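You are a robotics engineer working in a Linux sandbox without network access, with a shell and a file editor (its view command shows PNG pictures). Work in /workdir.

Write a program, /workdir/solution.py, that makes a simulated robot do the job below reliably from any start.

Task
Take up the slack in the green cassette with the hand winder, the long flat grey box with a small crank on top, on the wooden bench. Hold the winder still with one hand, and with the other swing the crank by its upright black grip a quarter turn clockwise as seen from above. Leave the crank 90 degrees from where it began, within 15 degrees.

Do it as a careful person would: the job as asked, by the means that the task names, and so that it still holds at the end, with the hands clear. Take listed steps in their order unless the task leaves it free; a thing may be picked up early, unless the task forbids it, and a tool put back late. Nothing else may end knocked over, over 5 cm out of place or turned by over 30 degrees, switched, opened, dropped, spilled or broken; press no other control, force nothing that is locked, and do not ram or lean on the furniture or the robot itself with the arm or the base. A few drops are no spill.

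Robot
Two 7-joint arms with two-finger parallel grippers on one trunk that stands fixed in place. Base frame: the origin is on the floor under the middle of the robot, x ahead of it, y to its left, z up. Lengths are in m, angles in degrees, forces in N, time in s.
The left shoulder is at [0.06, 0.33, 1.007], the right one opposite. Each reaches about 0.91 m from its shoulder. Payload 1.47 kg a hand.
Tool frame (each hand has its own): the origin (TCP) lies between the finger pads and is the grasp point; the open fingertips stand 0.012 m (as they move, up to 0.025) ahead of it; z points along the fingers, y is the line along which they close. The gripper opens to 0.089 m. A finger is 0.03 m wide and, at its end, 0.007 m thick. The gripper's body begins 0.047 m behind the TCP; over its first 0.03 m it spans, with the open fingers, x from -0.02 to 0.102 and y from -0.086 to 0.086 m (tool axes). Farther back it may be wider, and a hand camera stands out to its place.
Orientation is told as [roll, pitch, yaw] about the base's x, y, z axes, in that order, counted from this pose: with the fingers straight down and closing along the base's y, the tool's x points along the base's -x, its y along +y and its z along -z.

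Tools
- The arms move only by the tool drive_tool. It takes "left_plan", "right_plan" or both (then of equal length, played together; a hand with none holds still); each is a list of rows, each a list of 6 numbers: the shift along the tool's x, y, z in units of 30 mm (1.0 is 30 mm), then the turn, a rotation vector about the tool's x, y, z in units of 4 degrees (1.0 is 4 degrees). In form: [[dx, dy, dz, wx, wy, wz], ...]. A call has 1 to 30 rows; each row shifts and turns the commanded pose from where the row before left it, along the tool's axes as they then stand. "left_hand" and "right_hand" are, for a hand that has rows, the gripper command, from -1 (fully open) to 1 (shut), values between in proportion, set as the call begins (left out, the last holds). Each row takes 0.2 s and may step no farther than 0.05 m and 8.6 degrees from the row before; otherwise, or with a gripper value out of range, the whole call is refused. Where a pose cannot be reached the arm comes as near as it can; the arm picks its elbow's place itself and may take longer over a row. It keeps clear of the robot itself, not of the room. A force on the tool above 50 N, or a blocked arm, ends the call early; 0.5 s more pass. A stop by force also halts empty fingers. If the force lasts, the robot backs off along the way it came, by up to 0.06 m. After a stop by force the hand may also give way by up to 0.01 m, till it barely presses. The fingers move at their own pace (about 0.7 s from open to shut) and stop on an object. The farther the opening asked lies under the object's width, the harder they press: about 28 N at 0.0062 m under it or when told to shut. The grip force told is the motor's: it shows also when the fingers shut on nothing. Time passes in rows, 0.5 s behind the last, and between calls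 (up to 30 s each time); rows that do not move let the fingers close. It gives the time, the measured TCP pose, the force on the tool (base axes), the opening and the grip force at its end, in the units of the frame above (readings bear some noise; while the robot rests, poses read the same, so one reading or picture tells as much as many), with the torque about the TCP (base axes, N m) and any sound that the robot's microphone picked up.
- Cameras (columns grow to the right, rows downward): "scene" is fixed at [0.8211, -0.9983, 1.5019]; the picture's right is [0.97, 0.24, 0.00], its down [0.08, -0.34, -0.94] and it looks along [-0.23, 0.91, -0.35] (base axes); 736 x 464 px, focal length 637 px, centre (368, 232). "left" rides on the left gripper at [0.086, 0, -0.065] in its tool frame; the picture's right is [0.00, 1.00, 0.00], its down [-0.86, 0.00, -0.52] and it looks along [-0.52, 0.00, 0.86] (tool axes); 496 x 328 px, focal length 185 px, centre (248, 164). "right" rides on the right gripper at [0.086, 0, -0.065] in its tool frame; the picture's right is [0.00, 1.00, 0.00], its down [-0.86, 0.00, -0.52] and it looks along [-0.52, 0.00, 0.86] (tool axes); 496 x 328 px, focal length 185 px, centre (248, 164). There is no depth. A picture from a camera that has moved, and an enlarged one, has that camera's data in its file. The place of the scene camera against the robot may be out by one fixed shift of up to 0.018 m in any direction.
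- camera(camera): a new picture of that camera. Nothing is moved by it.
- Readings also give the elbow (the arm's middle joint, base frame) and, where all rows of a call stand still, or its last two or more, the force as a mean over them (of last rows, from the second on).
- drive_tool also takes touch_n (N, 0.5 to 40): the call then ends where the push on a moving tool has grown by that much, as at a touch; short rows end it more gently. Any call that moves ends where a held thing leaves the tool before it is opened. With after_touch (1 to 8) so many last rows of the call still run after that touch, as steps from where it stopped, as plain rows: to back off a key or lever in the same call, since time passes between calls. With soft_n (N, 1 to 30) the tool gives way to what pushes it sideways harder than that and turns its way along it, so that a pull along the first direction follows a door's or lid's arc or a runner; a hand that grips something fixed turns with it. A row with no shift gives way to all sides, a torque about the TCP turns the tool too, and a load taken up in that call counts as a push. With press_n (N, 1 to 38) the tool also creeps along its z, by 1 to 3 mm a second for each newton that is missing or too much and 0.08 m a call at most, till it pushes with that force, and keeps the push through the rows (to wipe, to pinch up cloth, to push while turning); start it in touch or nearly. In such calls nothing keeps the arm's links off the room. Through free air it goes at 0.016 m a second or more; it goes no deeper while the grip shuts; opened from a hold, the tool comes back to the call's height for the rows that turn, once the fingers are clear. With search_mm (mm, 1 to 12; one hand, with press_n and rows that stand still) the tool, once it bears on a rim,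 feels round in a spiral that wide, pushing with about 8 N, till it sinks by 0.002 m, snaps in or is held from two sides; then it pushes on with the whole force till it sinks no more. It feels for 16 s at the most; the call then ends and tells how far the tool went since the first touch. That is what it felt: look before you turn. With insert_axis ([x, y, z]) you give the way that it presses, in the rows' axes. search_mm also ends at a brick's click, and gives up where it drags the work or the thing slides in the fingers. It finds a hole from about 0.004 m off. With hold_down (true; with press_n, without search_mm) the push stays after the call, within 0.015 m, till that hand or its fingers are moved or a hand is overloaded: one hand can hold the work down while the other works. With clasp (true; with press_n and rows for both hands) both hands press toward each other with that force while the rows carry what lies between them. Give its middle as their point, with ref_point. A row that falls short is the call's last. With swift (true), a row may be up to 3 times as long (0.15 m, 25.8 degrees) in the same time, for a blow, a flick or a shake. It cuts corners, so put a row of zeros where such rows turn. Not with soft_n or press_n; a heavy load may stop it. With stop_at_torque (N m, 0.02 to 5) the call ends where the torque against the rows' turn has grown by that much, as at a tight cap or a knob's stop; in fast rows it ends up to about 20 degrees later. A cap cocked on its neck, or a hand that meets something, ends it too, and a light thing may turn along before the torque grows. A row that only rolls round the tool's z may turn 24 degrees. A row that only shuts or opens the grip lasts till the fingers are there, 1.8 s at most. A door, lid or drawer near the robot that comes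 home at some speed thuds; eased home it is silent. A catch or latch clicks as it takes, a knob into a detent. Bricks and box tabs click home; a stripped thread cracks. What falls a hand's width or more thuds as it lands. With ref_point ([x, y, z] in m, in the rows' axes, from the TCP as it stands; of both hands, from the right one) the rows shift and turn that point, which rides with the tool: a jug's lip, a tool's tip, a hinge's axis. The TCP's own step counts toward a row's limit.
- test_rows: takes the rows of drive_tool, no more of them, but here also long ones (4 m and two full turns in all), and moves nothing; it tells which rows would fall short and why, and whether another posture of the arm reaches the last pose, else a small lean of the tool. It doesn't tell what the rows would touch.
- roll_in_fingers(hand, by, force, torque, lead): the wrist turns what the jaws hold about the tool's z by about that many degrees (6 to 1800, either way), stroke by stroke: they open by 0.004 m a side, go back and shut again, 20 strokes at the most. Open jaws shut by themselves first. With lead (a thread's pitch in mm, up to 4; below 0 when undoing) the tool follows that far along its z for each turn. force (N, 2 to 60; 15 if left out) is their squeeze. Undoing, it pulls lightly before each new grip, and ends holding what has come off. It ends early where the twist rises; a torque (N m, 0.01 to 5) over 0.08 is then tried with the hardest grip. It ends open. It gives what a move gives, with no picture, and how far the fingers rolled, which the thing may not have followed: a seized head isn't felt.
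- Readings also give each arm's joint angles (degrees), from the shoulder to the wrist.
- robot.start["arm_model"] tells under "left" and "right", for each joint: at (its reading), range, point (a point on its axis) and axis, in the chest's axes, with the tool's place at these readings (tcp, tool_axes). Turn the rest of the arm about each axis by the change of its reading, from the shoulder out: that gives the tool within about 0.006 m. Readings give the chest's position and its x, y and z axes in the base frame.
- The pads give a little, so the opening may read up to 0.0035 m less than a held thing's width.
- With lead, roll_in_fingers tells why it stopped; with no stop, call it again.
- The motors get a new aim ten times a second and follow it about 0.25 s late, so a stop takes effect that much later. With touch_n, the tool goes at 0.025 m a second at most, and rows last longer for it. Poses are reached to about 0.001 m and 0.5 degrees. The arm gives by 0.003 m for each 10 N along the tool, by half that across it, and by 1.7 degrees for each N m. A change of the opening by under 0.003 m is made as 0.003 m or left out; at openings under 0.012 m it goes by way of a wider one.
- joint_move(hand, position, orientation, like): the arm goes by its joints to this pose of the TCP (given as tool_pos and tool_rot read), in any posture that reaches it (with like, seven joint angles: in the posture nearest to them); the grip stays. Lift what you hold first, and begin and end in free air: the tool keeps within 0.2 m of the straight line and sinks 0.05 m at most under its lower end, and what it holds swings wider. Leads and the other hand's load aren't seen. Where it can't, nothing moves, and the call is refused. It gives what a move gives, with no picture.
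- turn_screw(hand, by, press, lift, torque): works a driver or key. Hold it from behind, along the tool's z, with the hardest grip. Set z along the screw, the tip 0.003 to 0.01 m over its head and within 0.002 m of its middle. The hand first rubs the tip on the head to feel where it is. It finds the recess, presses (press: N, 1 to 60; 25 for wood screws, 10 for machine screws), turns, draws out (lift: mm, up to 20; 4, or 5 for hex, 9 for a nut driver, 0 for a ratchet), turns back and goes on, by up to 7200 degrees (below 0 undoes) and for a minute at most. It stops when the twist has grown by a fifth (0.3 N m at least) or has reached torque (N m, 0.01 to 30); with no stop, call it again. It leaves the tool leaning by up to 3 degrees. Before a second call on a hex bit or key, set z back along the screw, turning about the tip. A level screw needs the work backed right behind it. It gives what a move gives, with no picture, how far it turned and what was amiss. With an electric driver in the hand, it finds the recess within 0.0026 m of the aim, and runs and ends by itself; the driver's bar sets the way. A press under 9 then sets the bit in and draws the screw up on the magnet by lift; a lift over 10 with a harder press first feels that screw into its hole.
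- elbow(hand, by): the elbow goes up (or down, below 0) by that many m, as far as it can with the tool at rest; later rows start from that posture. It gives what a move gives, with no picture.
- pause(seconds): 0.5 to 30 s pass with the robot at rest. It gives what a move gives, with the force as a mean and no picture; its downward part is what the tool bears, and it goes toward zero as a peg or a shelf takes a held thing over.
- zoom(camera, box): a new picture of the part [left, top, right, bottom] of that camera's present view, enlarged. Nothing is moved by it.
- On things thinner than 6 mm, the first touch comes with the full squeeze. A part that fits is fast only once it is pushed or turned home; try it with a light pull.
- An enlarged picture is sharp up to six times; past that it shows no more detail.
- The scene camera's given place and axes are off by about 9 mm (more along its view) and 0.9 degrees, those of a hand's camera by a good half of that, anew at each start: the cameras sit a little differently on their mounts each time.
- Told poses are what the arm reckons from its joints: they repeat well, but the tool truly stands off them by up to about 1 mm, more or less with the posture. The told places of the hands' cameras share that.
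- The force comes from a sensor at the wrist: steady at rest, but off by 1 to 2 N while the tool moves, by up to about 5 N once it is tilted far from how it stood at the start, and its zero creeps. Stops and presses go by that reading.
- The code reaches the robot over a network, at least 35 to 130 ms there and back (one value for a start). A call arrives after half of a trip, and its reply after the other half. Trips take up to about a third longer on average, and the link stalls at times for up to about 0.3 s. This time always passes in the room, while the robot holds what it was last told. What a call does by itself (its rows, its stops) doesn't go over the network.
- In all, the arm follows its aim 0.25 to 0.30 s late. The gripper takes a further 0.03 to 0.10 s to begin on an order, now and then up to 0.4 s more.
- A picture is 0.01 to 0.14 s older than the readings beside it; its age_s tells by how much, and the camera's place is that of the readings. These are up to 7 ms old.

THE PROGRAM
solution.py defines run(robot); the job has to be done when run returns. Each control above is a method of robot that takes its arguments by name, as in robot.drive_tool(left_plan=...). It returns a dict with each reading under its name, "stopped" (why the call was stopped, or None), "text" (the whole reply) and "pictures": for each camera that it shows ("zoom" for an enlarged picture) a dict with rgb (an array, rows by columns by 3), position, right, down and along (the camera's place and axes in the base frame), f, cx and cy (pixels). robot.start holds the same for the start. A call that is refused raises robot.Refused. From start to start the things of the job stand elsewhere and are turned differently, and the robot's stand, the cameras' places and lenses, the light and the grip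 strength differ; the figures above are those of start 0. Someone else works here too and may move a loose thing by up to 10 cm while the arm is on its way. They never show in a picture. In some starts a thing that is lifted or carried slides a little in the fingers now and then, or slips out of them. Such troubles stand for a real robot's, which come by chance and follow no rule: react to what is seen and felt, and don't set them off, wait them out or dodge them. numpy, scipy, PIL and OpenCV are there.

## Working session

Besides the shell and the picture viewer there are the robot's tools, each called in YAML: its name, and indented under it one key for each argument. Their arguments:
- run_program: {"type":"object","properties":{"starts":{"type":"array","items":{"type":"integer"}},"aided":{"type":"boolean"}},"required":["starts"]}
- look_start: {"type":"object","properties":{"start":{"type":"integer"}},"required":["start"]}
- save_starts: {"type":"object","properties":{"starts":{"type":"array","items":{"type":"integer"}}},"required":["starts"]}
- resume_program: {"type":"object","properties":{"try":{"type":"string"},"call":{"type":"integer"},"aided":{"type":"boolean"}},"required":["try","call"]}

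Start 0 reads:
time_s: 0.0
left_tool_pos: [0.3341, 0.2033, 1.2323]
left_tool_rot: [0.0, 0.0, -0.2]
left_force: [0.0, 0.0, 0.0]
left_moment: [0.0, 0.0, 0.0]
left_finger_gap: 0.0888
left_grasp_force: 0.1
left_joint angles: [68.4, -28.9, -25.6, 95.1, -13.0, 111.0, -139.3]
left_elbow: [0.0441, 0.4322, 1.2859]
right_tool_pos: [0.3027, -0.1044, 1.2519]
right_tool_rot: [0.0, 0.0, 0.0]
right_force: [0.0, 0.0, 0.0]
right_moment: [0.0, 0.0, 0.0]
right_finger_gap: 0.0888
right_grasp_force: 0.1
right_joint angles: [42.4, -17.1, 0.4, 85.9, 0.1, 111.2, -137.3]
right_elbow: [0.0329, -0.354, 1.3021]
chest position: [-0.0, -0.0001, 1.0069]
chest axes: [[1.0, 0.0, 0.0], [0.0, 1.0, 0.0], [0.0, 0.0, 1.0]]
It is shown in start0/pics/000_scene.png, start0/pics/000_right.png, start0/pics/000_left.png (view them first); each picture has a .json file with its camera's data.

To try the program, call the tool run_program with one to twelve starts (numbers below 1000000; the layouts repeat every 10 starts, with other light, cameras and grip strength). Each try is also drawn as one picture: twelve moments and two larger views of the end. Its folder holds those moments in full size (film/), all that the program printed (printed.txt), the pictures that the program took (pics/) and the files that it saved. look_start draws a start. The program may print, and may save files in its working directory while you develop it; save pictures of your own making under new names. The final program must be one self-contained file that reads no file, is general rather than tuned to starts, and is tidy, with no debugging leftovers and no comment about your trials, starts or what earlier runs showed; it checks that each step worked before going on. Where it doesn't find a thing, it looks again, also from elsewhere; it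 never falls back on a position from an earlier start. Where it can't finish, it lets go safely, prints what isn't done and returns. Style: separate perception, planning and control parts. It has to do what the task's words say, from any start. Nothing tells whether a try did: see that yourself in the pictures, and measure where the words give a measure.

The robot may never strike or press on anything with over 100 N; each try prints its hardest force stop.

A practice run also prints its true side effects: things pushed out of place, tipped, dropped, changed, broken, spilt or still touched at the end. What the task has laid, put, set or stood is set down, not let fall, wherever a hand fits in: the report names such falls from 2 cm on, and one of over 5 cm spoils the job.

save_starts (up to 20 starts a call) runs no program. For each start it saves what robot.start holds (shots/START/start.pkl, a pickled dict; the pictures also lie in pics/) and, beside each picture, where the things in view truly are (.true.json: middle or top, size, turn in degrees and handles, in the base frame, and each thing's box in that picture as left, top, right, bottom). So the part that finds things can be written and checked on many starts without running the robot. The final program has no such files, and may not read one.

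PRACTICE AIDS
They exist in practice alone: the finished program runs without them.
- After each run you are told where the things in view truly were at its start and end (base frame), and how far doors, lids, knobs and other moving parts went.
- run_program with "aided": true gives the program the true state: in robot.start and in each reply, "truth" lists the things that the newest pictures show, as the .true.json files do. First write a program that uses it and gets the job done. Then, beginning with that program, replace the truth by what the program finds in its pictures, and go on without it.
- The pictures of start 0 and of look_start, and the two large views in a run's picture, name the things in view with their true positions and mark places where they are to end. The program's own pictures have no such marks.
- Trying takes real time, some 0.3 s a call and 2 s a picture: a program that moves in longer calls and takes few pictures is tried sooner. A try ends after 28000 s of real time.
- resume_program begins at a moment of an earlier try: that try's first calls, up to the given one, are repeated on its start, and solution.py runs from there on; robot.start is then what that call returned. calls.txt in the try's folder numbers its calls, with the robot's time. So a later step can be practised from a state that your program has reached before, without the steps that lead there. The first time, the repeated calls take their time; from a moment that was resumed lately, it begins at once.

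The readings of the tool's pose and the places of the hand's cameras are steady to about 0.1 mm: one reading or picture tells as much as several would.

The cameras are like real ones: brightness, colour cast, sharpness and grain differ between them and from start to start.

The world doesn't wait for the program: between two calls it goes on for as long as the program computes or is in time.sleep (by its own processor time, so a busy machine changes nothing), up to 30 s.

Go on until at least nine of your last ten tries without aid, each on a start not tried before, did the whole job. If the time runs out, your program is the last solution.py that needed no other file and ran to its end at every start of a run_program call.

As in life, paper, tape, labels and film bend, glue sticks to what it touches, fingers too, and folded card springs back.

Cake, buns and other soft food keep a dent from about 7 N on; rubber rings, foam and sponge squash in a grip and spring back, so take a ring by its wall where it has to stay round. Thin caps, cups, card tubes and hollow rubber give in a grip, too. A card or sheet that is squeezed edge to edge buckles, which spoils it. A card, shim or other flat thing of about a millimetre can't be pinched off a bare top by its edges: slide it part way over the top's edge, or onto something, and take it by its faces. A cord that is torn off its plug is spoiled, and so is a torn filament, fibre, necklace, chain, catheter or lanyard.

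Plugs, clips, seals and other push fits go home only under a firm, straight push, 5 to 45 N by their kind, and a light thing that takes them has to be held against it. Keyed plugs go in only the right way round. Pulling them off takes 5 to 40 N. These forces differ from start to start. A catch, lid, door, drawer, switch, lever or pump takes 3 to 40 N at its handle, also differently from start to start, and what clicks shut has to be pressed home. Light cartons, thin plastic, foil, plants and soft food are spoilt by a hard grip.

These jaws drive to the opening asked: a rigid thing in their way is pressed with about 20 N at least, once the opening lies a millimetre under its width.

```bash
cd /workdir; ls -laR . | head -50; cat start0/pics/*.json
```

```text
.:
total 16
drwxr-xr-x  4 agent agent 4096 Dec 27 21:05 .
drwxr-xr-x 22 root  root  4096 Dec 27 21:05 ..
drwxr-xr-x  2 agent agent 4096 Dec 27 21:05 pics
drwxr-xr-x  3 agent agent 4096 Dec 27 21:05 start0

./pics:
total 8
drwxr-xr-x 2 agent agent 4096 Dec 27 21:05 .
drwxr-xr-x 4 agent agent 4096 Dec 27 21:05 ..

./start0:
total 12
drwxr-xr-x 3 agent agent 4096 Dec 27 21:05 .
drwxr-xr-x 4 agent agent 4096 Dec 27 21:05 ..
drwxr-xr-x 2 agent agent 4096 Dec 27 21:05 pics

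./start0/pics:
total 888
drwxr-xr-x 2 agent agent   4096 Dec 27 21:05 .
drwxr-xr-x 3 agent agent   4096 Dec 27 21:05 ..
-rw-r--r-- 1 agent agent    195 Jan  1  1970 000_left.json
-rw-r--r-- 1 agent agent 206053 Jan  1  1970 000_left.png
-rw-r--r-- 1 agent agent    196 Jan  1  1970 000_right.json
-rw-r--r-- 1 agent agent 222673 Jan  1  1970 000_right.png
-rw-r--r-- 1 agent agent    191 Jan  1  1970 000_scene.json
-rw-r--r-- 1 agent agent 453398 Jan  1  1970 000_scene.png
{"position": [0.2482, 0.2038, 1.2967], "right": [0.0042, 1.0, 0.0005], "down": [0.8559, -0.0038, 0.5171], "along": [0.5171, -0.0017, -0.8559], "f": 185.4, "cx": 248.0, "cy": 164.0, "age_s": 0.02}{"position": [0.2161, -0.1055, 1.3161], "right": [0.0008, 1.0, -0.0003], "down": [0.8554, -0.0006, 0.518], "along": [0.518, -0.0008, -0.8553], "f": 185.4, "cx": 248.0, "cy": 164.0, "age_s": 0.043}{"position": [0.8211, -0.9983, 1.5019], "right": [0.97, 0.243, 0.0], "down": [0.0841, -0.3359, -0.9381], "along": [-0.228, 0.91, -0.3463], "f": 637.4, "cx": 368.0, "cy": 232.0, "age_s": 0.02}
```

View /workdir/start0/pics/000_scene.png

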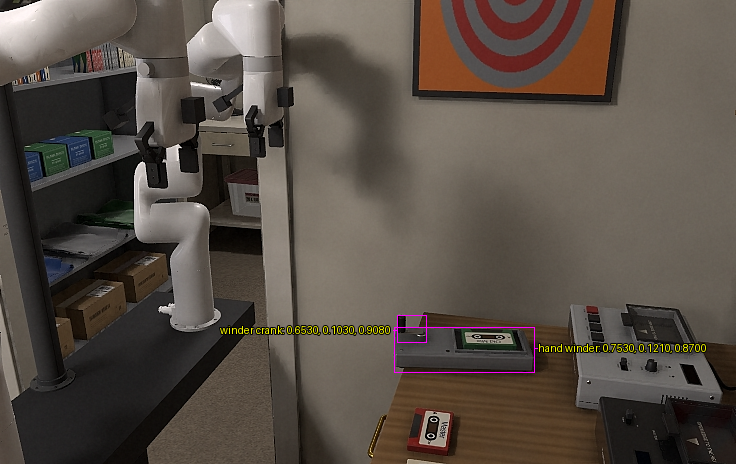

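View /workdir/start0/pics/000_right.png

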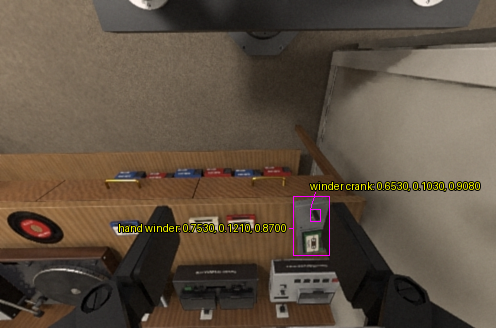

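View /workdir/start0/pics/000_left.png

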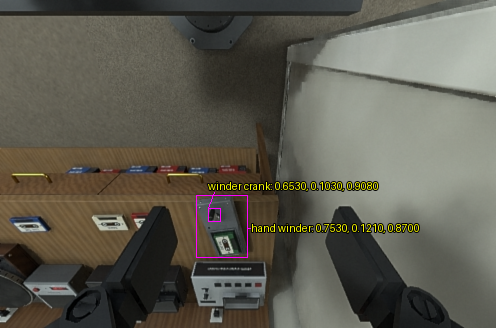

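save_starts:
  starts: [0,1,2,3,4,5,6,7,8,9,10,11,12,13,14,15,16,17,18,19]

```text
shots/0: start.pkl, pics/000_scene.true.json, pics/000_right.true.json, pics/000_left.true.json
shots/1: start.pkl, pics/000_scene.true.json, pics/000_right.true.json, pics/000_left.true.json
shots/2: start.pkl, pics/000_scene.true.json, pics/000_right.true.json, pics/000_left.true.json
shots/3: start.pkl, pics/000_scene.true.json, pics/000_right.true.json, pics/000_left.true.json
shots/4: start.pkl, pics/000_scene.true.json, pics/000_right.true.json, pics/000_left.true.json
shots/5: start.pkl, pics/000_scene.true.json, pics/000_right.true.json, pics/000_left.true.json
shots/6: start.pkl, pics/000_scene.true.json, pics/000_right.true.json, pics/000_left.true.json
shots/7: start.pkl, pics/000_scene.true.json, pics/000_right.true.json, pics/000_left.true.json
shots/8: start.pkl, pics/000_scene.true.json, pics/000_right.true.json, pics/000_left.true.json
shots/9: start.pkl, pics/000_scene.true.json, pics/000_right.true.json, pics/000_left.true.json
shots/10: start.pkl, pics/000_scene.true.json, pics/000_right.true.json, pics/000_left.true.json
shots/11: start.pkl, pics/000_scene.true.json, pics/000_right.true.json, pics/000_left.true.json
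shots/12: start.pkl, pics/000_scene.true.json, pics/000_right.true.json, pics/000_left.true.json
shots/13: start.pkl, pics/000_scene.true.json, pics/000_right.true.json, pics/000_left.true.json
shots/14: start.pkl, pics/000_scene.true.json, pics/000_right.true.json, pics/000_left.true.json
shots/15: start.pkl, pics/000_scene.true.json, pics/000_right.true.json, pics/000_left.true.json
shots/16: start.pkl, pics/000_scene.true.json, pics/000_right.true.json, pics/000_left.true.json
shots/17: start.pkl, pics/000_scene.true.json, pics/000_right.true.json, pics/000_left.true.json
shots/18: start.pkl, pics/000_scene.true.json, pics/000_right.true.json, pics/000_left.true.json
shots/19: start.pkl, pics/000_scene.true.json, pics/000_right.true.json, pics/000_left.true.json
```

```bash
cd /workdir; ls -R shots/0; cat shots/0/pics/*.true.json; python3 -c "
import pickle
s=pickle.load(open('shots/0/start.pkl','rb'))
for k,v in s.items():
    if k!='pictures': print(k,v)
print({k:{kk:(vv if kk!='rgb' else vv.shape) for kk,vv in v.items()} for k,v in s['pictures'].items()})
"; nproc; free -g; python3 -V; pip list 2>/dev/null
```

```text
shots/0:
pics
start.pkl

shots/0/pics:
000_left.json
000_left.png
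000_left.true.json
000_right.json
000_right.png
000_right.true.json
000_scene.json
000_scene.png
000_scene.true.json
{"time_s": 0.0, "things": [{"name": "hand winder", "centre": [0.753, 0.121, 0.87], "size": [0.26, 0.11, 0.041], "yaw": -170.0, "tilt": 0, "foot_top_z": [0.85, 0.891], "box": [196, 195, 247, 257]}, {"name": "winder crank", "centre": [0.653, 0.103, 0.908], "handles": [[0.637, 0.1, 0.924]], "moves": "turns", "axis": [0.0, 0.0, -1.0], "pivot": [0.674, 0.107, 0.885], "now": 0.0, "shut_open": [0.0, 360.0], "box": [208, 208, 220, 221]}]}{"time_s": 0.0, "things": [{"name": "hand winder", "centre": [0.753, 0.121, 0.87], "size": [0.26, 0.11, 0.041], "yaw": -170.0, "tilt": 0, "foot_top_z": [0.85, 0.891], "box": [293, 196, 329, 255]}, {"name": "winder crank", "centre": [0.653, 0.103, 0.908], "handles": [[0.637, 0.1, 0.924]], "moves": "turns", "axis": [0.0, 0.0, -1.0], "pivot": [0.674, 0.107, 0.885], "now": 0.0, "shut_open": [0.0, 360.0], "box": [310, 209, 320, 221]}]}{"time_s": 0.0, "things": [{"name": "hand winder", "centre": [0.753, 0.121, 0.87], "size": [0.26, 0.11, 0.041], "yaw": -170.0, "tilt": 0, "foot_top_z": [0.85, 0.891], "box": [394, 327, 534, 372]}, {"name": "winder crank", "centre": [0.653, 0.103, 0.908], "handles": [[0.637, 0.1, 0.924]], "moves": "turns", "axis": [0.0, 0.0, -1.0], "pivot": [0.674, 0.107, 0.885], "now": 0.0, "shut_open": [0.0, 360.0], "box": [397, 315, 426, 342]}]}stopped None
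text time_s: 0.0
left_tool_pos: [0.3341, 0.2033, 1.2323]
left_tool_rot: [0.0, 0.0, -0.2]
left_force: [0.0, 0.0, 0.0]
left_moment: [0.0, 0.0, 0.0]
left_finger_gap: 0.0888
left_grasp_force: 0.1
left_joint angles: [68.4, -28.9, -25.6, 95.1, -13.0, 111.0, -139.3]
left_elbow: [0.0441, 0.4322, 1.2859]
right_tool_pos: [0.3027, -0.1044, 1.2519]
right_tool_rot: [0.0, 0.0, 0.0]
right_force: [0.0, 0.0, 0.0]
right_moment: [0.0, 0.0, 0.0]
right_finger_gap: 0.0888
right_grasp_force: 0.1
right_joint angles: [42.4, -17.1, 0.4, 85.9, 0.1, 111.2, -137.3]
right_elbow: [0.0329, -0.354, 1.3021]
chest position: [-0.0, -0.0001, 1.0069]
chest axes: [[1.0, 0.0, 0.0], [0.0, 1.0, 0.0], [0.0, 0.0, 1.0]]
time_s 0.0
left_tool_pos [0.3341, 0.2033, 1.2323]
left_tool_rot [0.0, 0.0, -0.2]
left_force [0.0, 0.0, 0.0]
left_moment [0.0, 0.0, 0.0]
left_finger_gap 0.0888
left_grasp_force 0.1
left_joint angles [68.4, -28.9, -25.6, 95.1, -13.0, 111.0, -139.3]
left_elbow [0.0441, 0.4322, 1.2859]
right_tool_pos [0.3027, -0.1044, 1.2519]
right_tool_rot [0.0, 0.0, 0.0]
right_force [0.0, 0.0, 0.0]
right_moment [0.0, 0.0, 0.0]
right_finger_gap 0.0888
right_grasp_force 0.1
right_joint angles [42.4, -17.1, 0.4, 85.9, 0.1, 111.2, -137.3]
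right_elbow [0.0329, -0.354, 1.3021]
chest position [-0.0, -0.0001, 1.0069]
chest axes [[1.0, 0.0, 0.0], [0.0, 1.0, 0.0], [0.0, 0.0, 1.0]]
arm_model {'left': {'at': [68.36, -28.94, -25.62, 95.07, -12.96, 110.98, -139.26], 'range': [[-175.0, 175.0], [-116.0, 118.0], [-175.0, 175.0], [-3.0, 181.0], [-175.0, 175.0], [-95.0, 178.0], [-175.0, 175.0]], 'point': [[0.06, 0.33, 0.0], [0.06, 0.33, 0.0], [0.0077, 0.4618, 0.2564], [0.0441, 0.4316, 0.2793], [0.2769, 0.253, 0.4722], [0.2769, 0.253, 0.4722], [0.3343, 0.2033, 0.3751]], 'axis': [[0.0, 0.0, -1.0], [0.9295, 0.3688, 0.0], [0.1785, -0.4498, -0.8751], [0.6985, 0.6843, -0.2092], [-0.706, 0.6115, -0.3572], [0.6546, 0.756, 0.0002], [0.0006, -0.0008, 1.0]], 'slides': [False, False, False, False, False, False, False], 'tcp': [0.3342, 0.2034, 0.2253], 'tool_axes': [[-1.0, 0.0027, 0.0006], [0.0027, 1.0, 0.0008], [-0.0006, 0.0008, -1.0]]}, 'right': {'at': [42.38, -17.11, 0.38, 85.89, 0.11, 111.22, -137.26], 'range': [[-175.0, 175.0], [-116.0, 118.0], [-175.0, 175.0], [-3.0, 181.0], [-175.0, 175.0], [-95.0, 178.0], [-175.0, 175.0]], 'point': [[0.06, -0.33, 0.0], [0.06, -0.33, 0.0], [-0.0037, -0.3881, 0.28], [0.0331, -0.354, 0.2955], [0.2468, -0.1561, 0.4917], [0.2468, -0.1561, 0.4917], [0.3026, -0.1045, 0.3947]], 'axis': [[0.0, 0.0, 1.0], [-0.674, 0.7387, 0.0], [-0.2174, -0.1983, 0.9557], [-0.6786, 0.7345, -0.0019], [0.6842, 0.6331, 0.362], [-0.6791, 0.734, -0.0001], [0.0002, 0.0, -1.0]], 'slides': [False, False, False, False, False, False, False], 'tcp': [0.3026, -0.1045, 0.2449], 'tool_axes': [[-1.0, -0.0007, -0.0002], [-0.0007, 1.0, 0.0], [0.0002, 0.0, -1.0]]}}
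{'scene': {'position': array([ 0.8211, -0.9983,  1.5019]), 'right': array([0.97 , 0.243, 0.   ]), 'down': array([ 0.0841, -0.3359, -0.9381]), 'along': array([-0.228 ,  0.91  , -0.3463]), 'f': 637.4, 'cx': 368.0, 'cy': 232.0, 'age_s': 0.02, 'rgb': (464, 736, 3)}, 'right': {'position': array([ 0.2161, -0.1055,  1.3161]), 'right': array([ 8.e-04,  1.e+00, -3.e-04]), 'down': array([ 8.554e-01, -6.000e-04,  5.180e-01]), 'along': array([ 5.180e-01, -8.000e-04, -8.553e-01]), 'f': 185.4, 'cx': 248.0, 'cy': 164.0, 'age_s': 0.043, 'rgb': (328, 496, 3)}, 'left': {'position': array([0.2482, 0.2038, 1.2967]), 'right': array([4.2e-03, 1.0e+00, 5.0e-04]), 'down': array([ 0.8559, -0.0038,  0.5171]), 'along': array([ 0.5171, -0.0017, -0.8559]), 'f': 185.4, 'cx': 248.0, 'cy': 164.0, 'age_s': 0.02, 'rgb': (328, 496, 3)}}
2
               total        used        free      shared  buff/cache   available
Mem:               3           0           3           0           0           3
Swap:              0           0           0
Python 3.13.15
```

```bash
cd /workdir; python3 -c "
import json,pickle
for i in range(20):
    s=pickle.load(open(f'shots/{i}/start.pkl','rb'))
    T={}
    for c in ['scene','left','right']:
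        for t in json.load(open(f'shots/{i}/pics/000_{c}.true.json'))['things']:
            T.setdefault(t['name'],t).setdefault('cams',[]).append(c)
    print(i, s['left_tool_pos'], s['right_tool_pos'], s['chest position'], s['pictures']['scene']['position'], s['pictures']['scene']['f'],s['pictures']['left']['f'])
    for t in T.values(): print('    ',{k:v for k,v in t.items() if k not in('box','moves','axis','shut_open')})
"
python3 -c "
from PIL import Image
for c,(w,h) in dict(scene=(736,464),left=(496,328),right=(496,328)).items():
  for a in (0,10):
    n=3 if c!='scene' else 2
    ims=[Image.open(f'shots/{i}/pics/000_{c}.png') for i in range(a,a+10)]
    M=Image.new('RGB',(w*n,h*((10+n-1)//n)))
    for k,im in enumerate(ims): M.paste(im,(w*(k%n),h*(k//n)))
    M.save(f'/tmp/m_{c}_{a}.png')
"; python3 -c "import cv2,scipy,numpy;print(cv2.__version__,scipy.__version__,numpy.__version__)"; python3 -c "import matplotlib"; python3 -c "import torch"
```

```text
0 [0.3341, 0.2033, 1.2323] [0.3027, -0.1044, 1.2519] [-0.0, -0.0001, 1.0069] [ 0.8211 -0.9983  1.5019] 637.4 185.4
     {'name': 'hand winder', 'centre': [0.753, 0.121, 0.87], 'size': [0.26, 0.11, 0.041], 'yaw': -170.0, 'tilt': 0, 'foot_top_z': [0.85, 0.891], 'cams': ['scene', 'left', 'right']}
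     {'name': 'winder crank', 'centre': [0.653, 0.103, 0.908], 'handles': [[0.637, 0.1, 0.924]], 'pivot': [0.674, 0.107, 0.885], 'now': 0.0, 'cams': ['scene', 'left', 'right']}
1 [0.346, 0.1829, 1.2199] [0.3645, -0.1425, 1.1779] [0.0001, -0.0001, 1.0069] [ 0.6204 -0.7517  1.2267] 637.4 185.4
     {'name': 'hand winder', 'centre': [0.843, 0.122, 0.87], 'size': [0.26, 0.11, 0.041], 'yaw': -73.0, 'tilt': 0, 'foot_top_z': [0.85, 0.891], 'cams': ['scene', 'left', 'right']}
     {'name': 'winder crank', 'centre': [0.872, 0.024, 0.908], 'handles': [[0.877, 0.009, 0.924]], 'pivot': [0.866, 0.045, 0.885], 'now': -0.0, 'cams': ['scene', 'left', 'right']}
2 [0.3552, 0.1655, 1.2027] [0.3755, -0.1121, 1.2156] [-0.0, 0.0, 1.007] [ 0.1645 -0.5693  1.1883] 637.4 185.4
     {'name': 'hand winder', 'centre': [0.717, 0.089, 0.87], 'size': [0.26, 0.11, 0.041], 'yaw': -97.0, 'tilt': 0, 'foot_top_z': [0.85, 0.891], 'cams': ['scene', 'left', 'right']}
     {'name': 'winder crank', 'centre': [0.705, -0.012, 0.908], 'handles': [[0.703, -0.028, 0.924]], 'pivot': [0.707, 0.01, 0.885], 'now': 0.0, 'cams': ['scene', 'left', 'right']}
3 [0.3276, 0.2141, 1.1782] [0.3843, -0.0748, 1.186] [0.0, -0.0, 1.0068] [ 1.106  -0.4601  1.2433] 637.4 185.4
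     {'name': 'hand winder', 'centre': [0.782, 0.237, 0.87], 'size': [0.26, 0.11, 0.041], 'yaw': -97.0, 'tilt': 0, 'foot_top_z': [0.85, 0.891], 'cams': ['scene', 'left', 'right']}
     {'name': 'winder crank', 'centre': [0.769, 0.136, 0.908], 'handles': [[0.767, 0.12, 0.924]], 'pivot': [0.772, 0.158, 0.885], 'now': 0.0, 'cams': ['scene', 'left', 'right']}
4 [0.3161, -0.0528, 1.1552] [0.3617, -0.4326, 1.2179] [0.0001, 0.0001, 1.007] [ 0.005  -0.9066  1.2061] 637.4 185.4
     {'name': 'hand winder', 'centre': [0.612, -0.368, 0.87], 'size': [0.26, 0.11, 0.041], 'yaw': -148.0, 'tilt': 0, 'foot_top_z': [0.85, 0.891], 'cams': ['scene', 'left', 'right']}
     {'name': 'winder crank', 'centre': [0.525, -0.422, 0.908], 'handles': [[0.511, -0.43, 0.924]], 'pivot': [0.544, -0.41, 0.885], 'now': -0.0, 'cams': ['scene', 'left', 'right']}
     {'name': 'master cassette', 'centre': [0.389, -0.573, 0.856], 'size': [0.1, 0.064, 0.012], 'yaw': -133.0, 'tilt': 0, 'foot_top_z': [0.85, 0.862], 'cams': ['scene', 'left', 'right']}
     {'name': 'blank cassette', 'centre': [0.304, -0.672, 0.856], 'size': [0.1, 0.064, 0.012], 'yaw': -133.0, 'tilt': 0, 'foot_top_z': [0.85, 0.862], 'cams': ['scene', 'left', 'right']}
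     {'name': 'old mix cassette', 'centre': [0.654, -0.342, 0.891], 'size': [0.1, 0.064, 0.012], 'yaw': -148.0, 'tilt': 0, 'foot_top_z': [0.885, 0.897], 'cams': ['scene', 'left', 'right']}
5 [0.3763, 0.1083, 1.1794] [0.3488, -0.1775, 1.2332] [-0.0, 0.0001, 1.007] [ 0.8386 -1.1322  1.3079] 637.4 185.4
     {'name': 'hand winder', 'centre': [0.855, -0.016, 0.87], 'size': [0.26, 0.11, 0.041], 'yaw': -94.0, 'tilt': 0, 'foot_top_z': [0.85, 0.891], 'cams': ['scene', 'left', 'right']}
     {'name': 'winder crank', 'centre': [0.847, -0.118, 0.908], 'handles': [[0.846, -0.134, 0.924]], 'pivot': [0.849, -0.096, 0.885], 'now': 0.0, 'cams': ['scene', 'left', 'right']}
6 [0.3689, 0.132, 1.1996] [0.3429, -0.1888, 1.2641] [-0.0001, 0.0002, 1.0069] [0.2992 0.7547 1.2426] 637.4 185.4
     {'name': 'hand winder', 'centre': [0.811, -0.058, 0.87], 'size': [0.26, 0.11, 0.041], 'yaw': -158.0, 'tilt': 0, 'foot_top_z': [0.85, 0.891], 'cams': ['scene', 'left', 'right']}
     {'name': 'winder crank', 'centre': [0.716, -0.096, 0.908], 'handles': [[0.702, -0.102, 0.924]], 'pivot': [0.737, -0.088, 0.885], 'now': -0.0, 'cams': ['scene', 'left', 'right']}
7 [0.3451, 0.1854, 1.225] [0.3064, -0.096, 1.2574] [0.0001, -0.0, 1.007] [ 0.1887 -0.5692  1.2734] 637.4 185.4
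     {'name': 'hand winder', 'centre': [0.697, 0.157, 0.87], 'size': [0.26, 0.11, 0.041], 'yaw': -85.0, 'tilt': 0, 'foot_top_z': [0.85, 0.891], 'cams': ['scene', 'left', 'right']}
     {'name': 'winder crank', 'centre': [0.706, 0.055, 0.908], 'handles': [[0.708, 0.04, 0.924]], 'pivot': [0.704, 0.077, 0.885], 'now': -0.0, 'cams': ['scene', 'left', 'right']}
8 [0.329, 0.2122, 1.1856] [0.3154, -0.0563, 1.2713] [0.0, 0.0001, 1.0071] [ 0.8767 -0.956   1.2716] 637.4 185.4
     {'name': 'hand winder', 'centre': [0.79, 0.241, 0.87], 'size': [0.26, 0.11, 0.041], 'yaw': -99.0, 'tilt': 0, 'foot_top_z': [0.85, 0.891], 'cams': ['scene', 'left', 'right']}
     {'name': 'winder crank', 'centre': [0.774, 0.14, 0.908], 'handles': [[0.772, 0.124, 0.924]], 'pivot': [0.778, 0.162, 0.885], 'now': 0.0, 'cams': ['scene', 'left', 'right']}
9 [0.3485, 0.1797, 1.257] [0.3782, -0.1017, 1.1966] [0.0001, -0.0, 1.0072] [ 0.6617 -0.6822  1.2432] 637.4 185.4
     {'name': 'hand winder', 'centre': [0.787, 0.171, 0.87], 'size': [0.26, 0.11, 0.041], 'yaw': -75.0, 'tilt': 0, 'foot_top_z': [0.85, 0.891], 'cams': ['scene', 'left', 'right']}
     {'name': 'winder crank', 'centre': [0.814, 0.073, 0.908], 'handles': [[0.818, 0.057, 0.924]], 'pivot': [0.808, 0.094, 0.885], 'now': -0.0, 'cams': ['scene', 'left', 'right']}
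10 [0.3496, 0.1758, 1.1829] [0.3147, -0.061, 1.2774] [0.0002, -0.0003, 1.0069] [ 0.9752 -0.5849  1.3243] 637.4 185.4
     {'name': 'hand winder', 'centre': [0.753, 0.121, 0.87], 'size': [0.26, 0.11, 0.041], 'yaw': -170.0, 'tilt': 0, 'foot_top_z': [0.85, 0.891], 'cams': ['scene', 'left', 'right']}
     {'name': 'winder crank', 'centre': [0.653, 0.103, 0.908], 'handles': [[0.637, 0.1, 0.924]], 'pivot': [0.674, 0.107, 0.885], 'now': 0.0, 'cams': ['scene', 'left', 'right']}
11 [0.3588, 0.1567, 1.2408] [0.354, -0.1681, 1.2543] [0.0, 0.0, 1.007] [ 0.9284 -0.6578  1.4106] 637.4 185.4
     {'name': 'hand winder', 'centre': [0.843, 0.122, 0.87], 'size': [0.26, 0.11, 0.041], 'yaw': -73.0, 'tilt': 0, 'foot_top_z': [0.85, 0.891], 'cams': ['scene', 'left', 'right']}
     {'name': 'winder crank', 'centre': [0.872, 0.024, 0.908], 'handles': [[0.877, 0.009, 0.924]], 'pivot': [0.866, 0.045, 0.885], 'now': -0.0, 'cams': ['scene', 'left', 'right']}
12 [0.2932, 0.1279, 1.2771] [0.305, -0.0974, 1.2672] [0.0, 0.0, 1.0069] [ 0.6714 -0.6806  1.2351] 629.1 185.4
     {'name': 'hand winder', 'centre': [0.717, 0.089, 0.87], 'size': [0.26, 0.11, 0.041], 'yaw': -97.0, 'tilt': 0, 'foot_top_z': [0.85, 0.891], 'cams': ['scene', 'left', 'right']}
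     {'name': 'winder crank', 'centre': [0.705, -0.012, 0.908], 'handles': [[0.703, -0.028, 0.924]], 'pivot': [0.707, 0.01, 0.885], 'now': 0.0, 'cams': ['scene', 'left', 'right']}
13 [0.3359, 0.2016, 1.2021] [0.3103, -0.0784, 1.2799] [0.0, -0.0, 1.0071] [ 1.0603 -0.4341  1.4162] 637.4 185.4
     {'name': 'hand winder', 'centre': [0.782, 0.237, 0.87], 'size': [0.26, 0.11, 0.041], 'yaw': -97.0, 'tilt': 0, 'foot_top_z': [0.85, 0.891], 'cams': ['scene', 'left', 'right']}
     {'name': 'winder crank', 'centre': [0.769, 0.136, 0.908], 'handles': [[0.767, 0.12, 0.924]], 'pivot': [0.772, 0.158, 0.885], 'now': 0.0, 'cams': ['scene', 'left', 'right']}
14 [0.3162, -0.0524, 1.1806] [0.3655, -0.4971, 1.1775] [0.0001, 0.0, 1.007] [-0.3097 -0.5199  1.2134] 637.4 185.4
     {'name': 'hand winder', 'centre': [0.612, -0.368, 0.87], 'size': [0.26, 0.11, 0.041], 'yaw': -148.0, 'tilt': 0, 'foot_top_z': [0.85, 0.891], 'cams': ['scene', 'left', 'right']}
     {'name': 'winder crank', 'centre': [0.525, -0.422, 0.908], 'handles': [[0.511, -0.43, 0.924]], 'pivot': [0.544, -0.41, 0.885], 'now': -0.0, 'cams': ['scene', 'left', 'right']}
     {'name': 'master cassette', 'centre': [0.389, -0.573, 0.856], 'size': [0.1, 0.064, 0.012], 'yaw': -133.0, 'tilt': 0, 'foot_top_z': [0.85, 0.862], 'cams': ['scene', 'left', 'right']}
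     {'name': 'blank cassette', 'centre': [0.304, -0.672, 0.856], 'size': [0.1, 0.064, 0.012], 'yaw': -133.0, 'tilt': 0, 'foot_top_z': [0.85, 0.862], 'cams': ['scene', 'left', 'right']}
     {'name': 'old mix cassette', 'centre': [0.654, -0.342, 0.891], 'size': [0.1, 0.064, 0.012], 'yaw': -148.0, 'tilt': 0, 'foot_top_z': [0.885, 0.897], 'cams': ['scene', 'left', 'right']}
     {'name': 'duplicator power switch', 'centre': [0.601, -0.774, 0.931], 'handles': [[0.601, -0.774, 0.933]], 'now': 0.0, 'cams': ['scene', 'left', 'right']}
15 [0.3088, 0.0858, 1.2661] [0.3376, -0.1984, 1.2538] [-0.0001, 0.0001, 1.0071] [ 1.115  -0.6518  1.2737] 621.1 185.4
     {'name': 'hand winder', 'centre': [0.855, -0.016, 0.87], 'size': [0.26, 0.11, 0.041], 'yaw': -94.0, 'tilt': 0, 'foot_top_z': [0.85, 0.891], 'cams': ['scene', 'left', 'right']}
     {'name': 'winder crank', 'centre': [0.847, -0.118, 0.908], 'handles': [[0.846, -0.134, 0.924]], 'pivot': [0.849, -0.096, 0.885], 'now': 0.0, 'cams': ['scene', 'left', 'right']}
16 [0.3805, 0.0929, 1.1879] [0.3307, -0.2091, 1.2363] [0.0, 0.0, 1.0067] [ 0.3667 -0.8575  1.2733] 637.4 185.4
     {'name': 'hand winder', 'centre': [0.811, -0.058, 0.87], 'size': [0.26, 0.11, 0.041], 'yaw': -158.0, 'tilt': 0, 'foot_top_z': [0.85, 0.891], 'cams': ['scene', 'left', 'right']}
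     {'name': 'winder crank', 'centre': [0.716, -0.096, 0.908], 'handles': [[0.702, -0.102, 0.924]], 'pivot': [0.737, -0.088, 0.885], 'now': -0.0, 'cams': ['scene', 'left', 'right']}
     {'name': 'blank cassette', 'centre': [0.481, -0.353, 0.856], 'size': [0.1, 0.064, 0.012], 'yaw': -133.0, 'tilt': 0, 'foot_top_z': [0.85, 0.862], 'cams': ['scene', 'left', 'right']}
     {'name': 'master cassette', 'centre': [0.566, -0.254, 0.856], 'size': [0.1, 0.064, 0.012], 'yaw': -133.0, 'tilt': 0, 'foot_top_z': [0.85, 0.862], 'cams': ['scene', 'left', 'right']}
17 [0.3511, 0.173, 1.2385] [0.3143, -0.0633, 1.2433] [-0.0001, 0.0002, 1.0069] [ 0.7023 -0.6136  1.2469] 637.4 185.4
     {'name': 'hand winder', 'centre': [0.697, 0.157, 0.87], 'size': [0.26, 0.11, 0.041], 'yaw': -85.0, 'tilt': 0, 'foot_top_z': [0.85, 0.891], 'cams': ['scene', 'left', 'right']}
     {'name': 'winder crank', 'centre': [0.706, 0.055, 0.908], 'handles': [[0.708, 0.04, 0.924]], 'pivot': [0.704, 0.077, 0.885], 'now': -0.0, 'cams': ['scene', 'left', 'right']}
18 [0.3235, 0.2207, 1.1774] [0.3888, -0.042, 1.204] [0.0, -0.0001, 1.0069] [ 0.6449 -0.5913  1.365 ] 637.4 185.4
     {'name': 'hand winder', 'centre': [0.79, 0.241, 0.87], 'size': [0.26, 0.11, 0.041], 'yaw': -99.0, 'tilt': 0, 'foot_top_z': [0.85, 0.891], 'cams': ['scene', 'left', 'right']}
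     {'name': 'winder crank', 'centre': [0.774, 0.14, 0.908], 'handles': [[0.772, 0.124, 0.924]], 'pivot': [0.778, 0.162, 0.885], 'now': 0.0, 'cams': ['scene', 'left', 'right']}
19 [0.3484, 0.1787, 1.2685] [0.3743, -0.1137, 1.1909] [0.0001, -0.0, 1.0072] [ 0.5909 -0.6909  1.2529] 637.4 185.4
     {'name': 'hand winder', 'centre': [0.787, 0.171, 0.87], 'size': [0.26, 0.11, 0.041], 'yaw': -75.0, 'tilt': 0, 'foot_top_z': [0.85, 0.891], 'cams': ['scene', 'left', 'right']}
     {'name': 'winder crank', 'centre': [0.814, 0.073, 0.908], 'handles': [[0.818, 0.057, 0.924]], 'pivot': [0.808, 0.094, 0.885], 'now': -0.0, 'cams': ['scene', 'left', 'right']}
4.12.0 1.16.1 2.3.5Traceback (most recent call last):
  File "<string>", line 1, in <module>
    import matplotlib
ModuleNotFoundError: No module named 'matplotlib'
Traceback (most recent call last):
  File "<string>", line 1, in <module>
    import torch
ModuleNotFoundError: No module named 'torch'
```

View /tmp/m_scene_0.png

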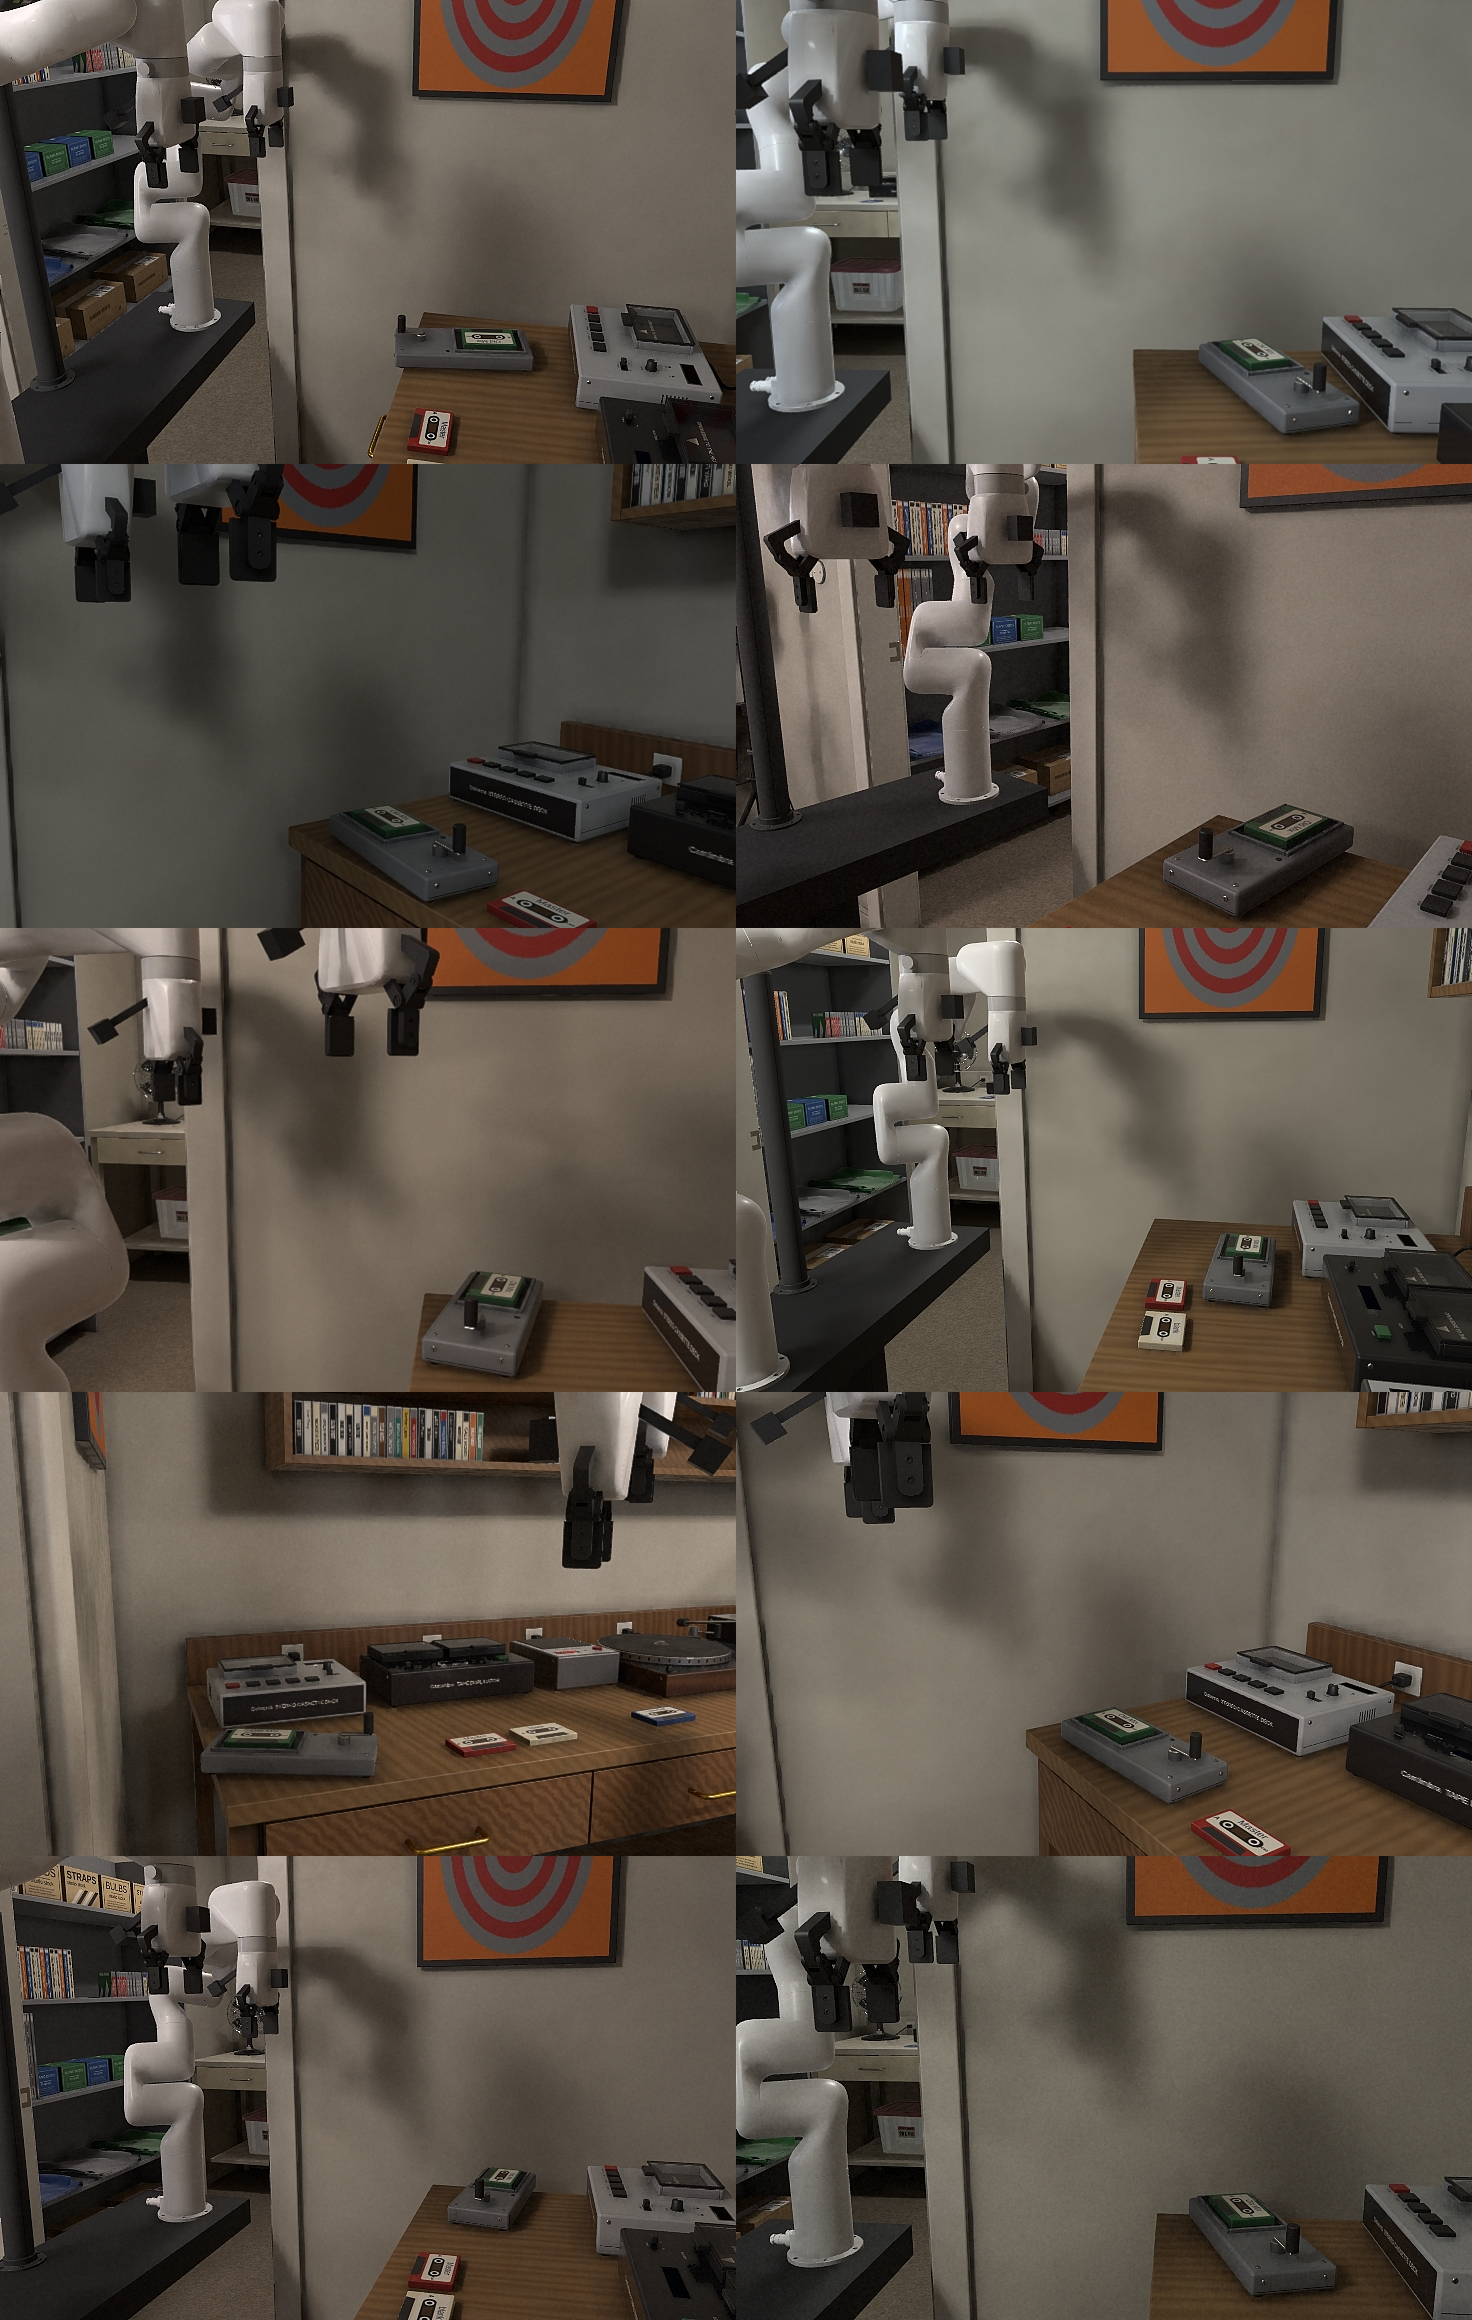

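View /tmp/m_left_0.png

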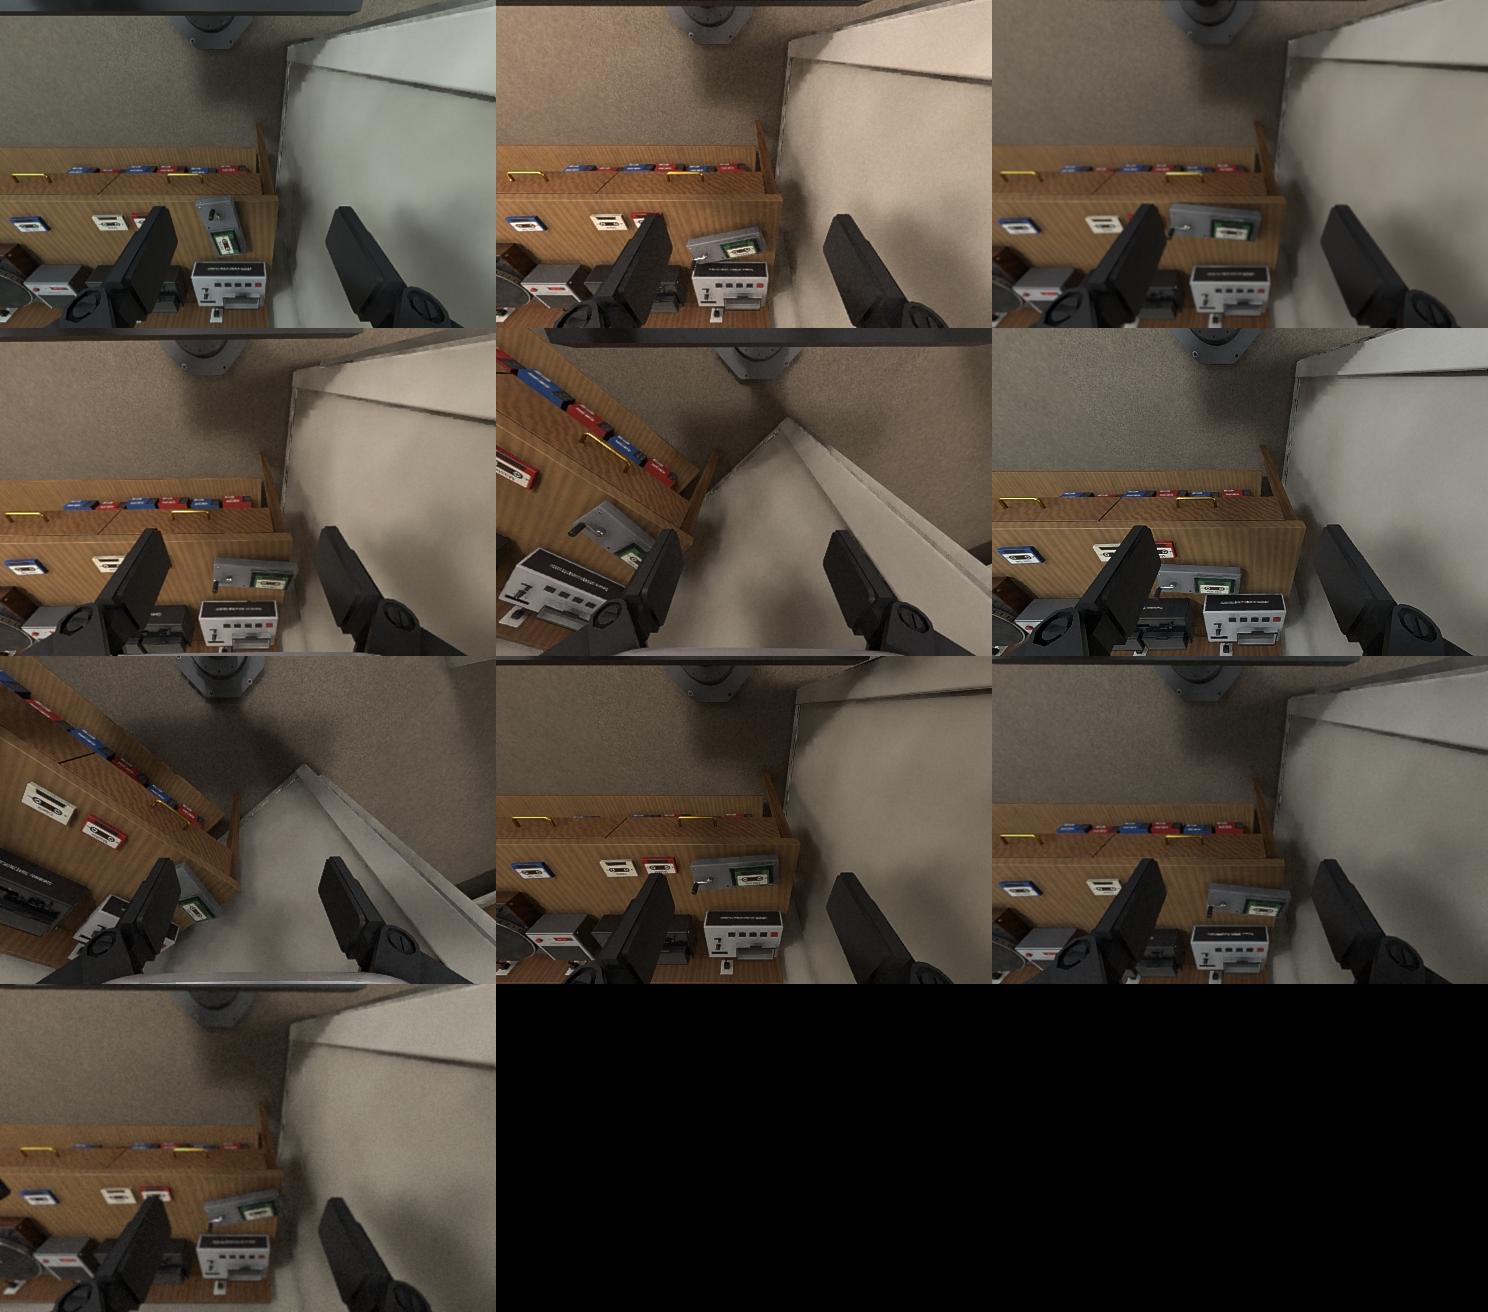

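```bash
cd /workdir; cat > solution.py <<'EOF'
import numpy as np, pickle
def proj(c,p):
    d=np.asarray(p)-c['position']; z=d@c['along']
    return np.array([c['cx']+c['f']*(d@c['right'])/z, c['cy']+c['f']*(d@c['down'])/z])
def run(robot):
    s=robot.start
    T={t['name']:t for t in s['truth']} if isinstance(s['truth'],list) else s['truth']
    print(s['truth'])
    w=T['hand winder']; k=T['winder crank']
    out=[]
    for cam,half in (('scene',110),('left',62),('right',62)):
        u=proj(s['pictures'][cam],w['centre'])
        r=robot.zoom(camera=cam,box=[int(u[0]-half),int(u[1]-half*0.63),int(u[0]+half),int(u[1]+half*0.63)])
        print(r['text']); out.append(r['pictures'])
    u=proj(s['pictures']['scene'],k['centre']); half=60
    r=robot.zoom(camera='scene',box=[int(u[0]-half),int(u[1]-half*0.63),int(u[0]+half),int(u[1]+half*0.63)])
    out.append(r['pictures'])
    pickle.dump(out,open('z.pkl','wb'))
    r=robot.test_rows(right_plan=[[-10,0,5,0,0,0],[-10,0,5,0,0,0]])
    print(r)
    r=robot.drive_tool(right_plan=[[-1,0,0,0,0,0]]*5)
    print({k:v for k,v in r.items() if k!='pictures'}, r['pictures'].keys())
EOF
```

```text
(no output)
```

run_program:
  starts: [3]
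  aided: true

```text
start 3: the program crashed; ended at 0 s after 1 calls; force stops 0; side effects: none; picture: runs/002_start3/film.png
truly, at the start (base frame, m): hand winder middle [0.782, 0.237, 0.87], turned -97.0 degrees; winder crank middle [0.769, 0.136, 0.908], turned to 0.0 degrees (shut 0.0, open 360.0)
truly, at the end (base frame, m): hand winder middle [0.782, 0.237, 0.87], turned -97.0 degrees; winder crank middle [0.769, 0.136, 0.908], turned to 0.0 degrees (shut 0.0, open 360.0)
truly, parts that move: winder crank turns from 0 (shut) to 360 (open) degrees: 0 at the start, 0 to 0 on the way, 0 at the end
[{'name': 'hand winder', 'centre': [0.782, 0.237, 0.87], 'size': [0.26, 0.11, 0.041], 'yaw': -97.0, 'tilt': 0, 'foot_top_z': [0.85, 0.891]}, {'name': 'winder crank', 'centre': [0.769, 0.136, 0.908], 'handles': [[0.767, 0.12, 0.924]], 'moves': 'turns', 'axis': [0.0, 0.0, -1.0], 'pivot': [0.772, 0.158, 0.885], 'now': 0.0, 'shut_open': [0.0, 360.0]}]
Traceback (most recent call last):
  File "solution.py", line 13, in run
    r=robot.zoom(camera=cam,box=[int(u[0]-half),int(u[1]-half*0.63),int(u[0]+half),int(u[1]+half*0.63)])
Refused: 475 is not a number from 0 to 464
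```

```bash
cd /workdir; cat > solution.py <<'EOF'
import numpy as np, pickle
def proj(c,p):
    d=np.asarray(p)-c['position']; z=d@c['along']
    return np.array([c['cx']+c['f']*(d@c['right'])/z, c['cy']+c['f']*(d@c['down'])/z])
def box(c,u,half):
    H,W=c['rgb'].shape[:2]; hv=half*H/W
    x=np.clip(u[0],half,W-half); y=np.clip(u[1],hv,H-hv)
    return [int(x-half),int(y-hv),int(x+half),int(y+hv)]
def run(robot):
    s=robot.start
    T={t['name']:t for t in s['truth']}
    w=T['hand winder']; k=T['winder crank']
    out=[]
    for cam,half in (('scene',120),('left',62),('right',62)):
        u=proj(s['pictures'][cam],w['centre'])
        r=robot.zoom(camera=cam,box=box(s['pictures'][cam],u,half))
        print(r['text']); out.append(r['pictures'])
    u=proj(s['pictures']['scene'],k['centre']); half=60
    r=robot.zoom(camera='scene',box=box(s['pictures']['scene'],u,half))
    out.append(r['pictures'])
    pickle.dump(out,open('z.pkl','wb'))
    r=robot.test_rows(right_plan=[[-10,0,5,0,0,0],[-10,0,5,0,0,0]])
    print(r)
    r=robot.drive_tool(right_plan=[[-1,0,0,0,0,0]]*5)
    print({k:v for k,v in r.items() if k!='pictures'}, r['pictures'].keys())
EOF
```

```text
(no output)
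```

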